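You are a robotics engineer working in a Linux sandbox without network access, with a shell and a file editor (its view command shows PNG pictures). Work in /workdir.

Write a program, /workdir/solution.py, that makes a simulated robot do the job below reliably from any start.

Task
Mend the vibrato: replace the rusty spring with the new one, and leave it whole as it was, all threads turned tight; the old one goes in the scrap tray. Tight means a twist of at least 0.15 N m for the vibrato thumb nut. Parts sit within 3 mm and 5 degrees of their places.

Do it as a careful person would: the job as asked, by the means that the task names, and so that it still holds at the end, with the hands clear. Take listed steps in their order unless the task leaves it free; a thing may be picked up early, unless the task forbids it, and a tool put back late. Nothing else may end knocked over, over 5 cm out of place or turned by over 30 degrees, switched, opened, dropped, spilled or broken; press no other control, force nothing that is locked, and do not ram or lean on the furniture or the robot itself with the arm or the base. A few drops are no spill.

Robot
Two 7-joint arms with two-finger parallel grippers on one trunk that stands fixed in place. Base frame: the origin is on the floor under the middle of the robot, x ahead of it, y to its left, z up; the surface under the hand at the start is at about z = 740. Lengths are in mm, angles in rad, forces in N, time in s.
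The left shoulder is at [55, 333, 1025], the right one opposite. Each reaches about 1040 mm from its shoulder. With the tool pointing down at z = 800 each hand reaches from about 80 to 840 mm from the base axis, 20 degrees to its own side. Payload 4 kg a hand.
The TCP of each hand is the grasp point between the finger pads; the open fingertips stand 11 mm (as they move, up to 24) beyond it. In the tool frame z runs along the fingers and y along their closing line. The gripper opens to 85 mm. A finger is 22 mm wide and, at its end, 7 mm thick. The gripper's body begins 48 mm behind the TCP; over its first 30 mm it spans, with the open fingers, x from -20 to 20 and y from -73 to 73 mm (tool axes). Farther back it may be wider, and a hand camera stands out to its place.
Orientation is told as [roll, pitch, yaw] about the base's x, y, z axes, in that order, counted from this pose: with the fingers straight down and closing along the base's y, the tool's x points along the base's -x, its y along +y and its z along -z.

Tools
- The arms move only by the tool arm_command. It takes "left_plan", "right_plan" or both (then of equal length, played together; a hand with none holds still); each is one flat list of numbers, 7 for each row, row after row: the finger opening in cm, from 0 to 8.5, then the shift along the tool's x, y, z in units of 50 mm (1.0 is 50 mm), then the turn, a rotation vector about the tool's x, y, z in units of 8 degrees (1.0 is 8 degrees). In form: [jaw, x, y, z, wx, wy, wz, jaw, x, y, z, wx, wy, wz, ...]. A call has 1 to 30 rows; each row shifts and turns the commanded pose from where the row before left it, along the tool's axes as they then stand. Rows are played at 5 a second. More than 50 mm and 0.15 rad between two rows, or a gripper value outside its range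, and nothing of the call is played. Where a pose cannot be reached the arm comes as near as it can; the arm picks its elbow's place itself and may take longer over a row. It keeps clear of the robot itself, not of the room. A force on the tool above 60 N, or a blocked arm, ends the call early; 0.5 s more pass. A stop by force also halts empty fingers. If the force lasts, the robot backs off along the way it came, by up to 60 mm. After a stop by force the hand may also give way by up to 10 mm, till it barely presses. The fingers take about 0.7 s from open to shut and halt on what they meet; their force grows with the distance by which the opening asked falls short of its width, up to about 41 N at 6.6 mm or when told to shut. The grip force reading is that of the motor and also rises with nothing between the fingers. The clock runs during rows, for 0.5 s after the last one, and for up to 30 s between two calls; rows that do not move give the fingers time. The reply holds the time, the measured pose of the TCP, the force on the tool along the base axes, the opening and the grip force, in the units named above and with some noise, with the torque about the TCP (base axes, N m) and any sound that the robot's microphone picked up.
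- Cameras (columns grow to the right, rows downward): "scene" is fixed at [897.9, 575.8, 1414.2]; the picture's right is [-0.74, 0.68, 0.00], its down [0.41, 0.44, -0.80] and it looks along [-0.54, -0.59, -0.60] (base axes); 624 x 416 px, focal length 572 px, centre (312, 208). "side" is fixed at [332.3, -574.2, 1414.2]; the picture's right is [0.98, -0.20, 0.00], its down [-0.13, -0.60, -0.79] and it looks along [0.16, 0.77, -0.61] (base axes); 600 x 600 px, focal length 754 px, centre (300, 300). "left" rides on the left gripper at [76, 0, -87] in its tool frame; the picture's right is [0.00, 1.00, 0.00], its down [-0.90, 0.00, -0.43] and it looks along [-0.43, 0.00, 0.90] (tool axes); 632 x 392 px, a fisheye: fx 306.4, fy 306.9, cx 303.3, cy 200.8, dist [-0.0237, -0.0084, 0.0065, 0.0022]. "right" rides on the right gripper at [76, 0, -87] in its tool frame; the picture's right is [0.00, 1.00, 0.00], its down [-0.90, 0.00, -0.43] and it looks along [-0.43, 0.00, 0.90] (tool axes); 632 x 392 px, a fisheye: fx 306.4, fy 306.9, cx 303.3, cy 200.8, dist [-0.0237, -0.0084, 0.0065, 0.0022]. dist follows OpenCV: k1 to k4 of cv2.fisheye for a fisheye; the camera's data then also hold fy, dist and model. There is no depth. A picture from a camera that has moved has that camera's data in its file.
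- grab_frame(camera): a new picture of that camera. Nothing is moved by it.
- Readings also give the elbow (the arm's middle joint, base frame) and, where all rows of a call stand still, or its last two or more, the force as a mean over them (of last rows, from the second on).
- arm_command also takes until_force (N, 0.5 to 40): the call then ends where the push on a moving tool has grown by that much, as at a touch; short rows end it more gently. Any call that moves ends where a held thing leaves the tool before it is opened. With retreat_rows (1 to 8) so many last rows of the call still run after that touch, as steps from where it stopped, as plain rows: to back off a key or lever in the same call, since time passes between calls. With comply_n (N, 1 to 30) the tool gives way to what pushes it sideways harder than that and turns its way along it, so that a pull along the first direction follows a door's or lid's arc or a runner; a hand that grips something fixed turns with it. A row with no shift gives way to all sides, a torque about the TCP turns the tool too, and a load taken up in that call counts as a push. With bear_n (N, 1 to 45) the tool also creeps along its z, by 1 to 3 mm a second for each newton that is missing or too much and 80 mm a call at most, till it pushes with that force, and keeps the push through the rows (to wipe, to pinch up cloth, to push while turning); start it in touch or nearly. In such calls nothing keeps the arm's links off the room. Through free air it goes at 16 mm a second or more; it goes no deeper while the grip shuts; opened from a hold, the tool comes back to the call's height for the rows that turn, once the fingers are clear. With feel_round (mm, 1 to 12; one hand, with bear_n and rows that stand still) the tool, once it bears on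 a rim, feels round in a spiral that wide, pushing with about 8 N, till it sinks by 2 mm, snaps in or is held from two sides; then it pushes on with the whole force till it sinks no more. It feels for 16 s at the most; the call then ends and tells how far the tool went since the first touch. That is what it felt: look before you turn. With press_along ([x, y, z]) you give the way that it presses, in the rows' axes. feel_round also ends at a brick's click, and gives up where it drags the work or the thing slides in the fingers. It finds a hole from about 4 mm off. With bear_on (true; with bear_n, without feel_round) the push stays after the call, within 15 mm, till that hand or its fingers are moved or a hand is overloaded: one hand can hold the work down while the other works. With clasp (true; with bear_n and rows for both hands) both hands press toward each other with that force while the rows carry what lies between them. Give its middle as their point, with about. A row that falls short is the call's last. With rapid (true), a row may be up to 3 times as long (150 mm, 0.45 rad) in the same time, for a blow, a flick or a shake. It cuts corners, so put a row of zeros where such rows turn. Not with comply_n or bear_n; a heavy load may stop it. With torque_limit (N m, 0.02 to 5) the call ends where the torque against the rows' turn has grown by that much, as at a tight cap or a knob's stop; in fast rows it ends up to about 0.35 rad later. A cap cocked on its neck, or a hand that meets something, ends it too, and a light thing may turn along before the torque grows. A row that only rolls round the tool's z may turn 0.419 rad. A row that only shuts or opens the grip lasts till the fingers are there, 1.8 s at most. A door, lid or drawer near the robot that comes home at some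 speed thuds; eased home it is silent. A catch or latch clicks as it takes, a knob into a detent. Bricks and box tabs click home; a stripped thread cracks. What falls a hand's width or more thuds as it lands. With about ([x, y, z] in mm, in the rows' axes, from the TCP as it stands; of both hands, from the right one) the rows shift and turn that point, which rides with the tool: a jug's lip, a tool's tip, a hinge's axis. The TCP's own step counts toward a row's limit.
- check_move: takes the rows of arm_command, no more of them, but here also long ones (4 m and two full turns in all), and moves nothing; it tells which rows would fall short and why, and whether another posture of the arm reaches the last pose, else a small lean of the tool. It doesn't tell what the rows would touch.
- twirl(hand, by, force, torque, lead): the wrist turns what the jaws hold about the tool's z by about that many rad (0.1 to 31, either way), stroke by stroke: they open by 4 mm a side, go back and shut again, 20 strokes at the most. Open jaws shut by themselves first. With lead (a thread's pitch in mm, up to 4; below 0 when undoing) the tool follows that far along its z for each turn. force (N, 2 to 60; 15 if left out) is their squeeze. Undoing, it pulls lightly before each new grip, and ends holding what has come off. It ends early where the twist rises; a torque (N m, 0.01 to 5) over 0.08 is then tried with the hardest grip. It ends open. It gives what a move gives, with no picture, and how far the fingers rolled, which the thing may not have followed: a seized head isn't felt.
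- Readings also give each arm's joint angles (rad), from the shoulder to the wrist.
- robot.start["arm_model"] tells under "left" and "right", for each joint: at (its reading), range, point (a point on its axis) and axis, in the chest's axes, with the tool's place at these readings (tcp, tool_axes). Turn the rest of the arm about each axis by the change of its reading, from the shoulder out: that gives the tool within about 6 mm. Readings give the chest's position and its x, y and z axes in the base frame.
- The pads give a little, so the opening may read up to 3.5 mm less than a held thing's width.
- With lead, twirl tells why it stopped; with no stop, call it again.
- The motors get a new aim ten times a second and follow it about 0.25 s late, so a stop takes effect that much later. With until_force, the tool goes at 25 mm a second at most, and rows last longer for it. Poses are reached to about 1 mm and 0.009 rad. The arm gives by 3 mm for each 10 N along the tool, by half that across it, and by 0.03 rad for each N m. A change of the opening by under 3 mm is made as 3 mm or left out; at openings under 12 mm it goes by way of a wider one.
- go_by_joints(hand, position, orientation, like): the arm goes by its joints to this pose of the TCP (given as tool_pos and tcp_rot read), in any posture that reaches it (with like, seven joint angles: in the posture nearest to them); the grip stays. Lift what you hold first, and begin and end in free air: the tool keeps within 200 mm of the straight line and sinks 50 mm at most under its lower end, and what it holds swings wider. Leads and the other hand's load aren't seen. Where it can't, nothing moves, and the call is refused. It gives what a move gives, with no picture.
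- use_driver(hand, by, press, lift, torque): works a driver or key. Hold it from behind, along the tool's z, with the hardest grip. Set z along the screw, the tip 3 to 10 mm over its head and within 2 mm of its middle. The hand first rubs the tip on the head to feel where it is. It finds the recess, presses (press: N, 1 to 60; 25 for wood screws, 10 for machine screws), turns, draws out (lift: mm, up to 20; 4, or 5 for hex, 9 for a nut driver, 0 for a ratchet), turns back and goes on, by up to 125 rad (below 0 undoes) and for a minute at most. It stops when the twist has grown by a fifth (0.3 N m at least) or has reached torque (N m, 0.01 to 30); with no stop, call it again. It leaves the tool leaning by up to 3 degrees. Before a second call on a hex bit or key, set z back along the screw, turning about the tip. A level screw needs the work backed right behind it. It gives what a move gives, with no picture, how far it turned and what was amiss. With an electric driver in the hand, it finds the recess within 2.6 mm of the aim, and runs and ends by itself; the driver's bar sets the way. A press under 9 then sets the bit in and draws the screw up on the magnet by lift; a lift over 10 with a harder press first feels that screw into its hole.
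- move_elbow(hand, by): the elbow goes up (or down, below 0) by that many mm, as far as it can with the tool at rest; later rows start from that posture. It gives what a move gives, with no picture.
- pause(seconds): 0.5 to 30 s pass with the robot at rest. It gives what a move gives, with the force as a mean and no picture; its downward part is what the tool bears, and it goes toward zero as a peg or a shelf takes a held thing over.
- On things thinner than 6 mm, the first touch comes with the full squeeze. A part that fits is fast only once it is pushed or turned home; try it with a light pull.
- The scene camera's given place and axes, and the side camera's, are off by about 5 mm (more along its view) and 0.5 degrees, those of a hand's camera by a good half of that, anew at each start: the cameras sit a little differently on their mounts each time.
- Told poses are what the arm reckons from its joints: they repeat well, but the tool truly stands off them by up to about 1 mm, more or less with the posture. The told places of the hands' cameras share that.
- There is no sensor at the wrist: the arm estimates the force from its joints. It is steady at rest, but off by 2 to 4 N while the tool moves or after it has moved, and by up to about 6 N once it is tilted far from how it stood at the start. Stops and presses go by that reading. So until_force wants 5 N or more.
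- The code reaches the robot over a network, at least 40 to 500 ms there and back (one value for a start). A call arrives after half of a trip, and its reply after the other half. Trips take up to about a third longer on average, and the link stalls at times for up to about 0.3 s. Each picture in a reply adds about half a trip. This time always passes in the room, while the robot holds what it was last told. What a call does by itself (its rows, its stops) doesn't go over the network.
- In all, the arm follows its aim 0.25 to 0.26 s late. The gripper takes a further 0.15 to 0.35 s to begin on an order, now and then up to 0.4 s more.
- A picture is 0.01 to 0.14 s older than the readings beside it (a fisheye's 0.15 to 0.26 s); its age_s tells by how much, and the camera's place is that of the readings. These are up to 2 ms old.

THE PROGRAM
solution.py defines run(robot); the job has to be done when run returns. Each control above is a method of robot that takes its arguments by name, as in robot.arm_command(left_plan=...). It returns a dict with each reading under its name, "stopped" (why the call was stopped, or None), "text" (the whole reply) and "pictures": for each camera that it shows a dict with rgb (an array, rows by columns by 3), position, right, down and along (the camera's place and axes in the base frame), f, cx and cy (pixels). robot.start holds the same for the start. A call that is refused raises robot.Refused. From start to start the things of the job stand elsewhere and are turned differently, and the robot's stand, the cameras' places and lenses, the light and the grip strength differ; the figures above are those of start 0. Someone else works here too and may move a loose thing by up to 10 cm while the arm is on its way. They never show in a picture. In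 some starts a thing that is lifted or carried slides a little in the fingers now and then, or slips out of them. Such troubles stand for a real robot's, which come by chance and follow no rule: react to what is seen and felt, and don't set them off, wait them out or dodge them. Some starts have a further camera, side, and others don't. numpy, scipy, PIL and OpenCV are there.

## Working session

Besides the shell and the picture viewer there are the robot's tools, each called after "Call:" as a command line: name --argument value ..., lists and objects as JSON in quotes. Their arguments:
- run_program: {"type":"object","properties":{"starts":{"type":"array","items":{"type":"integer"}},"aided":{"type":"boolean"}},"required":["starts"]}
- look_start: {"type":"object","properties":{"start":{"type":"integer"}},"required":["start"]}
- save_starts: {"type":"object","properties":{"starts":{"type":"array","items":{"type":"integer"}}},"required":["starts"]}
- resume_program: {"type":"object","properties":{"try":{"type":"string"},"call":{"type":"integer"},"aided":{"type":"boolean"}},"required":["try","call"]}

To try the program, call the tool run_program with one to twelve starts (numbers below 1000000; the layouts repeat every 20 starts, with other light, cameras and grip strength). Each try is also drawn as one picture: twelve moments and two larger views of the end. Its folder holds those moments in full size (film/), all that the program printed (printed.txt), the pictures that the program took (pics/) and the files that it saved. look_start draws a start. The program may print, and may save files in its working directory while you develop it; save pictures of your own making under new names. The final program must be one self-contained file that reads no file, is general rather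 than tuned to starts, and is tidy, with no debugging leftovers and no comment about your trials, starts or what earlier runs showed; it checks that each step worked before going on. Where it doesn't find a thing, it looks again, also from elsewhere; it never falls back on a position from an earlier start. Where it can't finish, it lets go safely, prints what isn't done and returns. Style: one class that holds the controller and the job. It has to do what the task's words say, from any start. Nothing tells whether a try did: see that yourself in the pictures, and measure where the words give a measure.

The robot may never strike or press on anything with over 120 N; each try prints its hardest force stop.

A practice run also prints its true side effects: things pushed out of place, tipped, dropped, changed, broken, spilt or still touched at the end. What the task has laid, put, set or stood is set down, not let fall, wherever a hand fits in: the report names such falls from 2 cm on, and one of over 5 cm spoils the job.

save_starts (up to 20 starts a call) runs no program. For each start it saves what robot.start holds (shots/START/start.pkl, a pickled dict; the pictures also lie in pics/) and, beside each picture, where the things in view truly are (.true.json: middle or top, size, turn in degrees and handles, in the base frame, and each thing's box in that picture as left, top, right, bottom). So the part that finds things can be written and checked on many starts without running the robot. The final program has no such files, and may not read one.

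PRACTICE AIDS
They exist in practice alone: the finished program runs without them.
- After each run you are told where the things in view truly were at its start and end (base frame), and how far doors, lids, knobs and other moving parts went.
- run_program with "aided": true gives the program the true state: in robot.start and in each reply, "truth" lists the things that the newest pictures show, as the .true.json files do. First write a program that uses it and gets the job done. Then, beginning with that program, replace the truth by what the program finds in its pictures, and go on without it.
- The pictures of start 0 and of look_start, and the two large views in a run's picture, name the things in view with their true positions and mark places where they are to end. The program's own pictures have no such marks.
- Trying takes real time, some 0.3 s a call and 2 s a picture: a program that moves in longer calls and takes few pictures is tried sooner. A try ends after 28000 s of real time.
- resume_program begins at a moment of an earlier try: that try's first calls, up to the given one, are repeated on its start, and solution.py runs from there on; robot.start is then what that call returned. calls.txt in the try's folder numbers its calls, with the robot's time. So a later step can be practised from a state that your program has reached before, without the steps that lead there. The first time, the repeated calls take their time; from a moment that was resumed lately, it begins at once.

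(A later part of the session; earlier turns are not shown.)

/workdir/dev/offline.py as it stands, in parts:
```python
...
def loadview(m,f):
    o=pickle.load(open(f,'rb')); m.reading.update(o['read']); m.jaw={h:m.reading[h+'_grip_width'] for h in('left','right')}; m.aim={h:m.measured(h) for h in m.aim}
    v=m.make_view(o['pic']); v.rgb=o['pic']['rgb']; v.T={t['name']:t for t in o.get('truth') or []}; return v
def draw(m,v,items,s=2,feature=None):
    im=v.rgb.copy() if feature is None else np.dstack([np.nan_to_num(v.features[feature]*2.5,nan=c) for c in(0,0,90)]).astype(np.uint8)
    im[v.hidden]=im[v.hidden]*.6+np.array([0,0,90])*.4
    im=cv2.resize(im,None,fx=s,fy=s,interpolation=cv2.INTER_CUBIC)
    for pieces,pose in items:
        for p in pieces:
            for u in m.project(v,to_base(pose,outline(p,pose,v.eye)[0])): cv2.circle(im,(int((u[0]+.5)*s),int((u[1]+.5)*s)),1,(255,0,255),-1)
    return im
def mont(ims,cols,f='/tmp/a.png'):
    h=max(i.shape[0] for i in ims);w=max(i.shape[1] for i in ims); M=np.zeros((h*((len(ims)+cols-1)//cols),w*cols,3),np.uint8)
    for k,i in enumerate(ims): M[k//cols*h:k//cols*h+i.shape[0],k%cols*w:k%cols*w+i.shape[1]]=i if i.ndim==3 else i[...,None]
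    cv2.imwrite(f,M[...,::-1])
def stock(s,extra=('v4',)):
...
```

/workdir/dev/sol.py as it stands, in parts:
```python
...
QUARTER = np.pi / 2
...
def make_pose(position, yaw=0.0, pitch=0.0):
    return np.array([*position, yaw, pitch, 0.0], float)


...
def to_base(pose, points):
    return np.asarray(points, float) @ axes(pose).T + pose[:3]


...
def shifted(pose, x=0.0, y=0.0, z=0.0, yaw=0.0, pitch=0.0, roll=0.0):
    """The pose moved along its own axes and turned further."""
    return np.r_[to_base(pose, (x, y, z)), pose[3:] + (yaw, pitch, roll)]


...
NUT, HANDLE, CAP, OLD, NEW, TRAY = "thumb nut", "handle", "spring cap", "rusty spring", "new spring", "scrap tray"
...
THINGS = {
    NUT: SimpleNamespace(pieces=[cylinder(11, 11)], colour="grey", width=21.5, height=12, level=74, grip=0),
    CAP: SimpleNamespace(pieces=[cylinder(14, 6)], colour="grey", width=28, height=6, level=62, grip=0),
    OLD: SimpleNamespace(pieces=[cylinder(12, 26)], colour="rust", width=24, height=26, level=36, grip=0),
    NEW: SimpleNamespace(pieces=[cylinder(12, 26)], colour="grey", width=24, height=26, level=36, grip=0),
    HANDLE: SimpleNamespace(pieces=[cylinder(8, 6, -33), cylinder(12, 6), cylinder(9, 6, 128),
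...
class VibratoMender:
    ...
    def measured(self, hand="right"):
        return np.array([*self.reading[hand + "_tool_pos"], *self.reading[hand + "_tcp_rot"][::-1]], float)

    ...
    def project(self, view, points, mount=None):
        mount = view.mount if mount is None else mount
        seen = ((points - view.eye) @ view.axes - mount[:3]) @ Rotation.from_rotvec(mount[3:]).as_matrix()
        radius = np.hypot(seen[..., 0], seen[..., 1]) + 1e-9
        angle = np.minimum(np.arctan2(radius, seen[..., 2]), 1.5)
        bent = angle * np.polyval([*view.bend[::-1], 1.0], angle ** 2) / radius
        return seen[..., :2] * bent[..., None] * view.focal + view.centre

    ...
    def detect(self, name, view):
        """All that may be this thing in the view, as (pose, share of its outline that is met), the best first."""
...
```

```bash
cd /workdir/dev; cat > t5.py <<'E'
from offline import *
ims=[]
for s in (21,23,24,25,27,30,31,32,34,38,39):
    m,vs=stock(s)
    for k in ('p0','p1'):
        try: v=loadview(m,f'{m.dir}/{k}.pkl')
        except FileNotFoundError: continue
        f=m.detect(NEW,v); T=v.T['spring']
        print(s,k,(m.measured()[:4]-np.r_[T['centre'],0]).round(),[((p[:3]-T['centre']-np.r_[m.site[:2]-vs[0].T['vibrato thumb nut']['centre'][:2],0]).round(1).tolist(),np.degrees(p[3:5]).round().tolist(),round(float(sh),2)) for p,sh in f],T['tilt'],T['yaw'])
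        u=m.project(v,np.array(T['centre'])).astype(int)*3
        it=[(THINGS[NEW].pieces,p) for p,_ in f]
        for ft in (None,NEW):
            im=np.pad(draw(m,v,it,3,ft),((130,130),(130,130),(0,0))); ims.append(im[u[1]:u[1]+260,u[0]:u[0]+260][::1,::1])
mont([cv2.resize(i,(200,200)) for i in ims],8)
E
python t5.py
```

```text
21 p0 [ -0.  -0. 134.   2.] [([0.9, -1.0, 0.0], [0.0, 0.0], 0.56)] 0 97.0
21 p1 [-0. -0. 64.  2.] [([0.6, 0.9, 0.0], [0.0, 0.0], 0.94)] 0 97.0
23 p0 [  0.   0. 147.   3.] [([-330.0, 79.9, 14.0], [0.0, 0.0], 0.45), ([-1.2, 1.6, 1.0], [0.0, 0.0], 0.41)] 90 -86.0
23 p1 [-0.  0. 78.  3.] [([-1.2, -0.6, 0.0], [-1.0, 90.0], 0.53)] 90 -86.0
24 p0 [ -1.  -0. 134.   2.] [([-0.4, 0.4, 0.0], [0.0, 0.0], 1.0)] 0 -172.0
24 p1 [ 0. -0. 64.  2.] [([-0.0, 0.8, 0.0], [0.0, 0.0], 1.0)] 0 -172.0
25 p0 [  0.  -1. 148.  -3.] [([-0.6, -0.5, 0.0], [0.0, 0.0], 0.72), ([-352.8, -8.4, -1.0], [99.0, 90.0], 0.43)] 0 118.0
25 p1 [-0. -0. 77. -3.] [([-1.7, -0.6, 0.0], [0.0, 0.0], 0.72)] 0 118.0
27 p0 [ -1.  -0. 134.   2.] [([-0.3, 0.4, 0.0], [0.0, 0.0], 0.91), ([-1.3, 278.2, 35.0], [-21.0, 90.0], 0.45)] 0 -146.0
27 p1 [-0. -0. 64.  2.] [([-0.4, 0.8, 0.0], [0.0, 0.0], 0.88), ([0.4, 215.5, -1.0], [-7.0, 90.0], 0.45)] 0 -146.0
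30 p0 [  0.   0. 134.   2.] [([-0.2, 0.4, 0.0], [0.0, 0.0], 0.94), ([-19.2, 334.1, -1.0], [182.0, 90.0], 0.5)] 0 98.0
30 p1 [ 0. -0. 64.  2.] [([-0.5, 0.6, 0.0], [0.0, 0.0], 1.0), ([7.3, 208.7, -1.0], [-23.0, 90.0], 0.45)] 0 98.0
31 p0 [ -0.   0. 134.   2.] [([-0.0, 0.4, 0.0], [0.0, 0.0], 0.56)] 0 -179.0
31 p1 [18. 56. 63.  2.] [([2.0, 5.2, 0.0], [0.0, 0.0], 0.94)] 0 171.0
32 p0 [ -1.  -0. 134.   2.] [([0.3, -0.1, 0.0], [0.0, 0.0], 0.66)] 0 -144.0
32 p1 [-0. -0. 63.  2.] [([0.1, 1.0, 0.0], [0.0, 0.0], 1.0)] 0 -144.0
34 p0 [ -1.  -0. 134.   2.] [([-1.1, -1.1, 0.0], [0.0, 0.0], 0.47)] 0 123.0
34 p1 [-1.  0. 64.  2.] [([-0.9, 0.2, 0.0], [0.0, 0.0], 0.53)] 0 123.0
38 p0 [ -0.  -0. 147.  -3.] [([0.5, 0.2, 0.0], [0.0, 0.0], 0.62), ([-367.9, -14.0, -1.0], [107.0, 90.0], 0.45)] 0 150.0
38 p1 [ 0. -0. 77. -3.] [([-0.5, -0.1, 0.0], [0.0, 0.0], 0.81)] 0 150.0
39 p0 [ -0.  -0. 134.   2.] [([-0.2, 0.5, 0.0], [0.0, 0.0], 0.59)] 0 -123.0
39 p1 [-1.  0. 64.  2.] [([0.5, 0.6, 0.0], [0.0, 0.0], 0.88)] 0 -123.0
```

View /tmp/a.png

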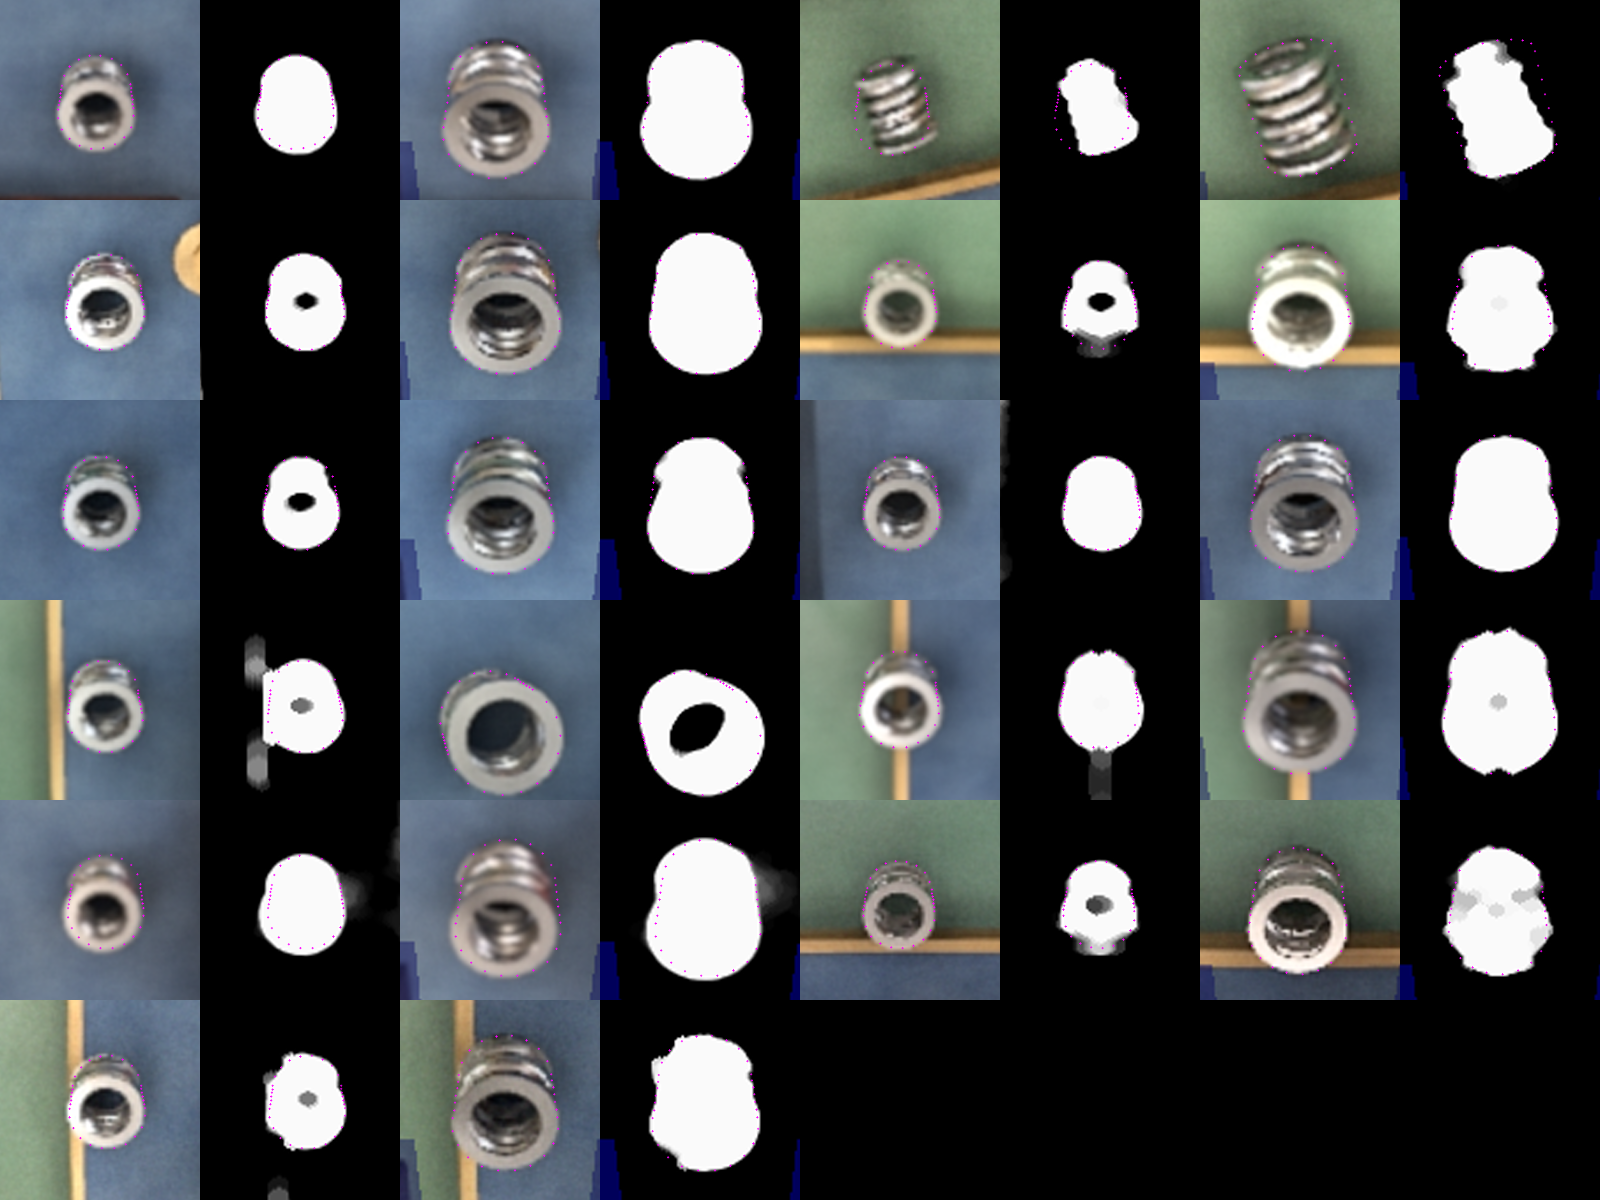

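```bash
cd /workdir/dev; cat > t6.py <<'E'
from offline import *
ims=[]
TN={NUT:'vibrato thumb nut',CAP:'spring cap',HANDLE:'vibrato handle',NEW:'spring',OLD:'rusty spring'}
m,vs=stock(0); off=np.r_[m.site[:2]-vs[0].T['vibrato thumb nut']['centre'][:2],0]; print(off,m.site,m.mount)
m.stack=[]
for name,ks in ((CAP,'q0 q1 q2 q3 q4 q5 q6'),(NUT,'t2 t3 t4 t5'),(HANDLE,'r2 r3 r4 r5 r6')):
    for k in ks.split():
        v=loadview(m,f'/workdir/runs/007_start0/{k}.pkl')
        f=m.detect(name,v); T=v.T[TN[name]]
        c=np.array(T['centre'],float)
        print(name,k,(m.measured()[:4]-np.r_[c,0]).round(),c,[((to_base(p,(48*(name==HANDLE),0,0))-c-off).round(1).tolist(),np.degrees(p[3:5]).round(1).tolist(),round(float(sh),2)) for p,sh in f],T['tilt'],T['yaw'])
        u=m.project(v,c).astype(int)*3
        it=[(THINGS[name].pieces,p) for p,_ in f]
        for ft in (None,name):
            if name==HANDLE: im=draw(m,v,it,1,ft)[:,120:512]
            else: im=np.pad(draw(m,v,it,3,ft),((170,170),(170,170),(0,0)))[u[1]:u[1]+340,u[0]:u[0]+340]
            ims.append(im)
mont([cv2.resize(i,(200,200)) for i in ims],8)
E
python t6.py
```

```text
[-0.73 -0.26  0.  ] [419.27 154.74 753.     1.57   0.     0.  ] [ 2.96  2.18  1.19  0.01 -0.   -0.  ]
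spring cap q0 [ -0.  -1. 114.   2.] [550. 197. 756.] [([-0.6, 2.4, 0.0], [0.0, 0.0], 0.5)] 0 -91.0
spring cap q1 [ 0.  0. 54.  2.] [550. 197. 756.] [([-0.6, 2.7, 0.0], [0.0, 0.0], 0.59)] 0 -91.0
spring cap q2 [-0.  0. 20.  2.] [550. 197. 757.] [] 1 -91.0
spring cap q3 [ 0.  0. 20.  2.] [549. 196. 859.] [] 1 -91.0
spring cap q4 [-0.  0. 20.  2.] [420. 156. 843.] [([-0.5, 12.8, -51.0], [0.0, 0.0], 0.54)] 1 -91.0
spring cap q5 [ 1.  0. 20.  2.] [419. 156. 818.] [([-0.1, 10.9, -26.0], [0.0, 0.0], 0.5)] 1 -91.0
spring cap q6 [ 0.  1. 62.  2.] [420. 156. 818.] [([1.9, 14.9, -26.0], [0.0, 0.0], 0.5)] 0 -91.0
thumb nut t2 [-0.  0. 19.  2.] [544. 116. 759.] [] 0 158.0
thumb nut t3 [-0. -1. 19.  2.] [544. 117. 861.] [] 0 158.0
thumb nut t4 [ 0. -0. 18.  0.] [419. 156. 848.] [([34.2, 10.5, -48.2], [88.9, 90.0], 0.5)] 0 68.0
thumb nut t5 [ 2. -1. 19. -0.] [418. 156. 839.] [] 0 68.0
handle r2 [  1. -12.  22.   2.] [323. 203. 756.] [([0.3, 1.6, 0.0], [89.7, 0.0], 0.52)] 0 -90.0
handle r3 [  1. -12.  22.   2.] [323. 203. 858.] [] 0 -90.0
handle r4 [  0. -12.  22.   2.] [420. 203. 841.] [] 0 -90.0
handle r5 [  0. -13.  22.   2.] [419. 204. 824.] [] 0 -90.0
handle r6 [  1. -14.  56.   2.] [419. 204. 824.] [] 0 -90.0
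```

View /tmp/a.png

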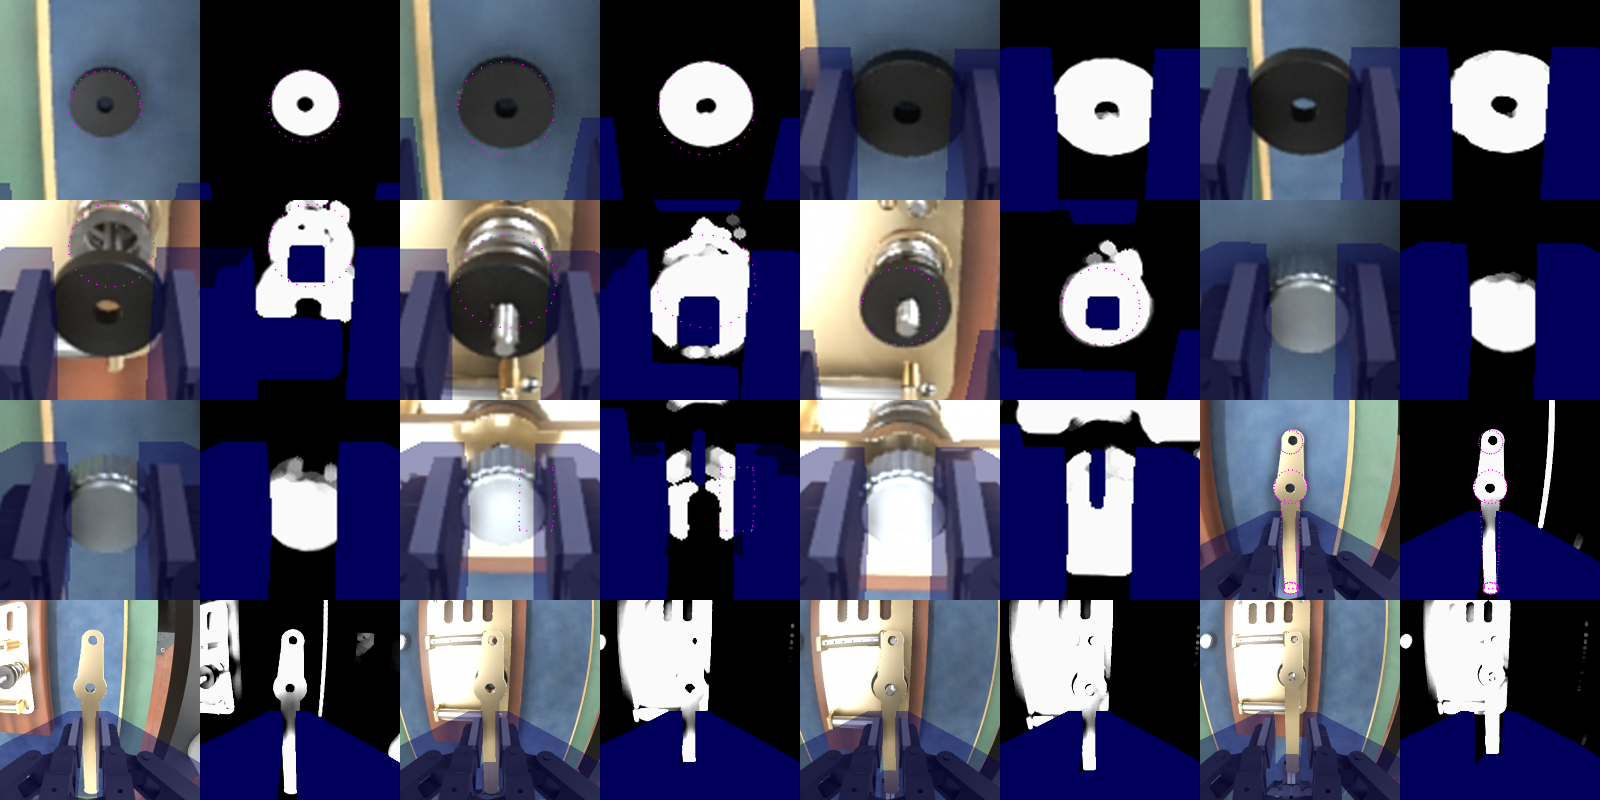

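```bash
cd /workdir/dev; cat > t7.py <<'E'
from offline import *
ims=[]
TN={NUT:'vibrato thumb nut',CAP:'spring cap',HANDLE:'vibrato handle',NEW:'spring',OLD:'rusty spring'}
m,vs=stock(0); off=np.r_[m.site[:2]-vs[0].T['vibrato thumb nut']['centre'][:2],0]
m.stack=[]
for name,ks in ((CAP,'7/q1 7/q3 7/q0'),(NUT,'7/t3 7/q1 7/r2'),(HANDLE,'7/r2 7/r3')):
    for k in ks.split():
        v=loadview(m,f'/workdir/runs/00{k[0]}_start0/{k[2:]}.pkl'); v.hidden[:]=False
        if TN[name] not in v.T: continue
        T=v.T[TN[name]]
        c=np.array(T['centre'],float)+off
        pose=shifted(make_pose(c,QUARTER),-48*(name==HANDLE))
        u=m.project(v,shifted(pose,-15*(name==HANDLE))[:3]).astype(int)
        s=5 if name!=HANDLE else 2
        im=np.pad(draw(m,v,[(THINGS[name].pieces,pose)],s),((200,200),(200,200),(0,0)))[u[1]*s:u[1]*s+400,u[0]*s:u[0]*s+400]
        ims.append((255*(im/255.)**.6).astype(np.uint8))
mont(ims,4)
E
python t7.py
```

```text
(no output)
```

View /tmp/a.png

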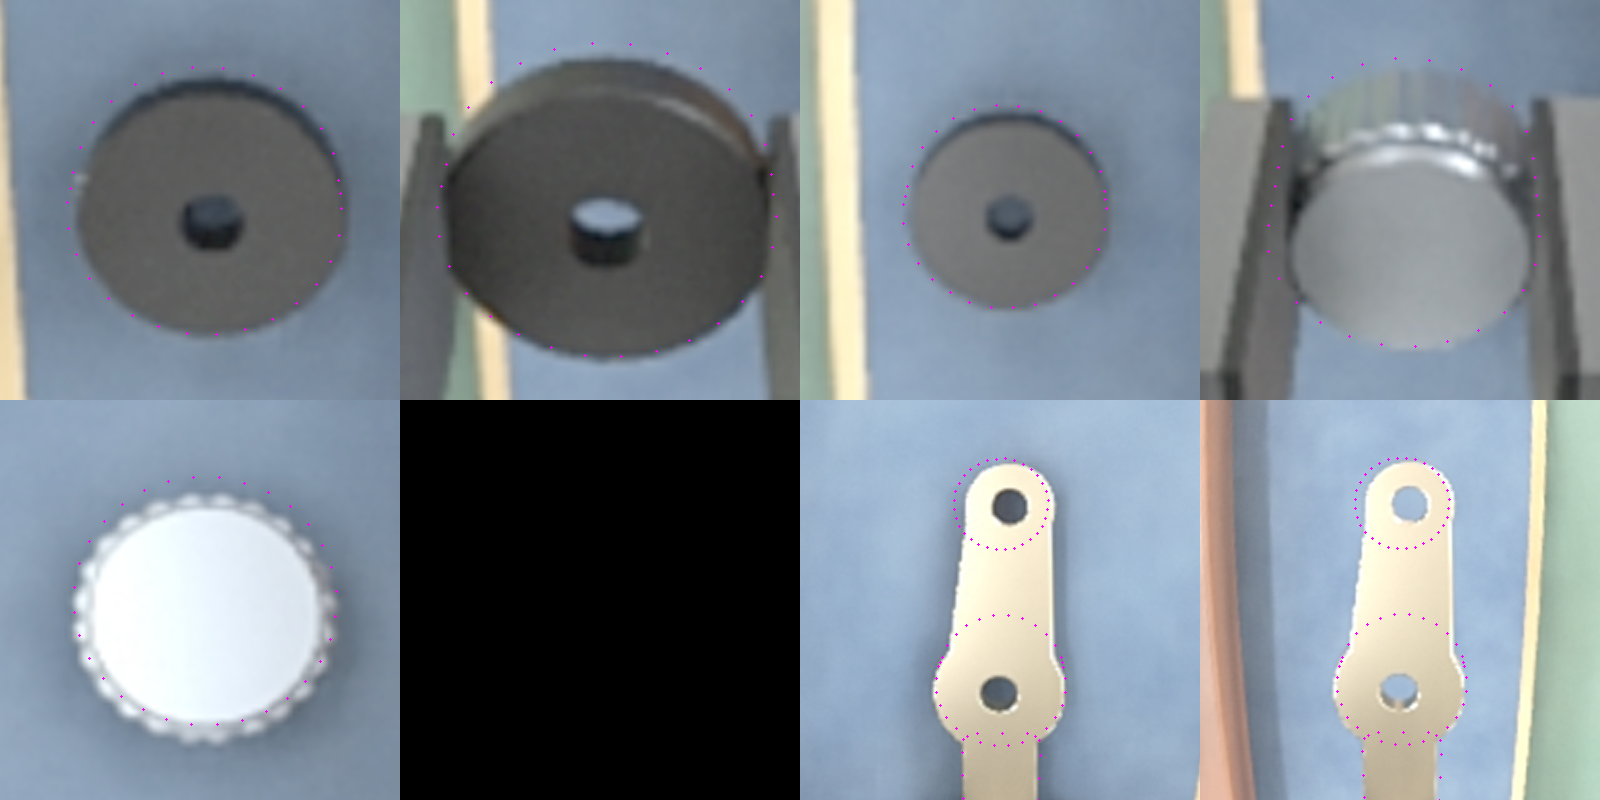

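```bash
cd /workdir/dev; cat > t8.py <<'E'
from offline import *
m,vs=stock(0); off=np.r_[m.site[:2]-vs[0].T['vibrato thumb nut']['centre'][:2],0]
ims=[]
def rect(v,pose,z,S=8):
    xs=np.arange(-50,145,1/S); ys=np.arange(-18,18,1/S); G=np.stack(np.meshgrid(xs,ys),-1)
    P=to_base(pose,np.dstack([G,np.full(G.shape[:2],z)])); u=m.project(v,P).astype(np.float32)
    im=cv2.remap(v.rgb,u[...,0],u[...,1],cv2.INTER_CUBIC)
    for x in range(-50,145,10): im[:,int((x+50)*S)][::4]=(255,0,255)
    for y in (-10,0,10): im[int((y+18)*S)][::4]=(255,0,255)
    return im
for f,z in (('007_start0/q0',3),('007_start0/r2',3),('005_start0/v1',3),('005_start0/v3',3),('007_start0/p6',3)):
    v=loadview(m,f'/workdir/runs/{f}.pkl')
    if f.endswith('p6'): ims.append(rect(v,m.site,76)); continue
    if 'vibrato handle' not in v.T: continue
    T=v.T['vibrato handle']; print(f,T); c=np.array(T['centre'],float)+off
    ims.append(rect(v,shifted(make_pose(c,QUARTER),-48),z))
mont(ims,1)
E
python t8.py
```

```text
007_start0/q0 {'name': 'vibrato handle', 'centre': [324.0, 203.0, 756.0], 'size': [178.0, 24.0, 6.0], 'yaw': -90.0, 'tilt': 0, 'foot_top_z': [753.0, 759.0]}
007_start0/r2 {'name': 'vibrato handle', 'centre': [323.0, 203.0, 756.0], 'size': [178.0, 24.0, 6.0], 'yaw': -90.0, 'tilt': 0, 'foot_top_z': [753.0, 759.0]}
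005_start0/v1 {'name': 'vibrato handle', 'centre': [420.0, 203.0, 824.0], 'size': [178.0, 24.0, 6.0], 'yaw': -90.0, 'tilt': 0, 'foot_top_z': [821.0, 827.0]}
005_start0/v3 {'name': 'vibrato handle', 'centre': [420.0, 203.0, 824.0], 'size': [178.0, 24.0, 6.0], 'yaw': -90.0, 'tilt': 0, 'foot_top_z': [821.0, 827.0]}
```

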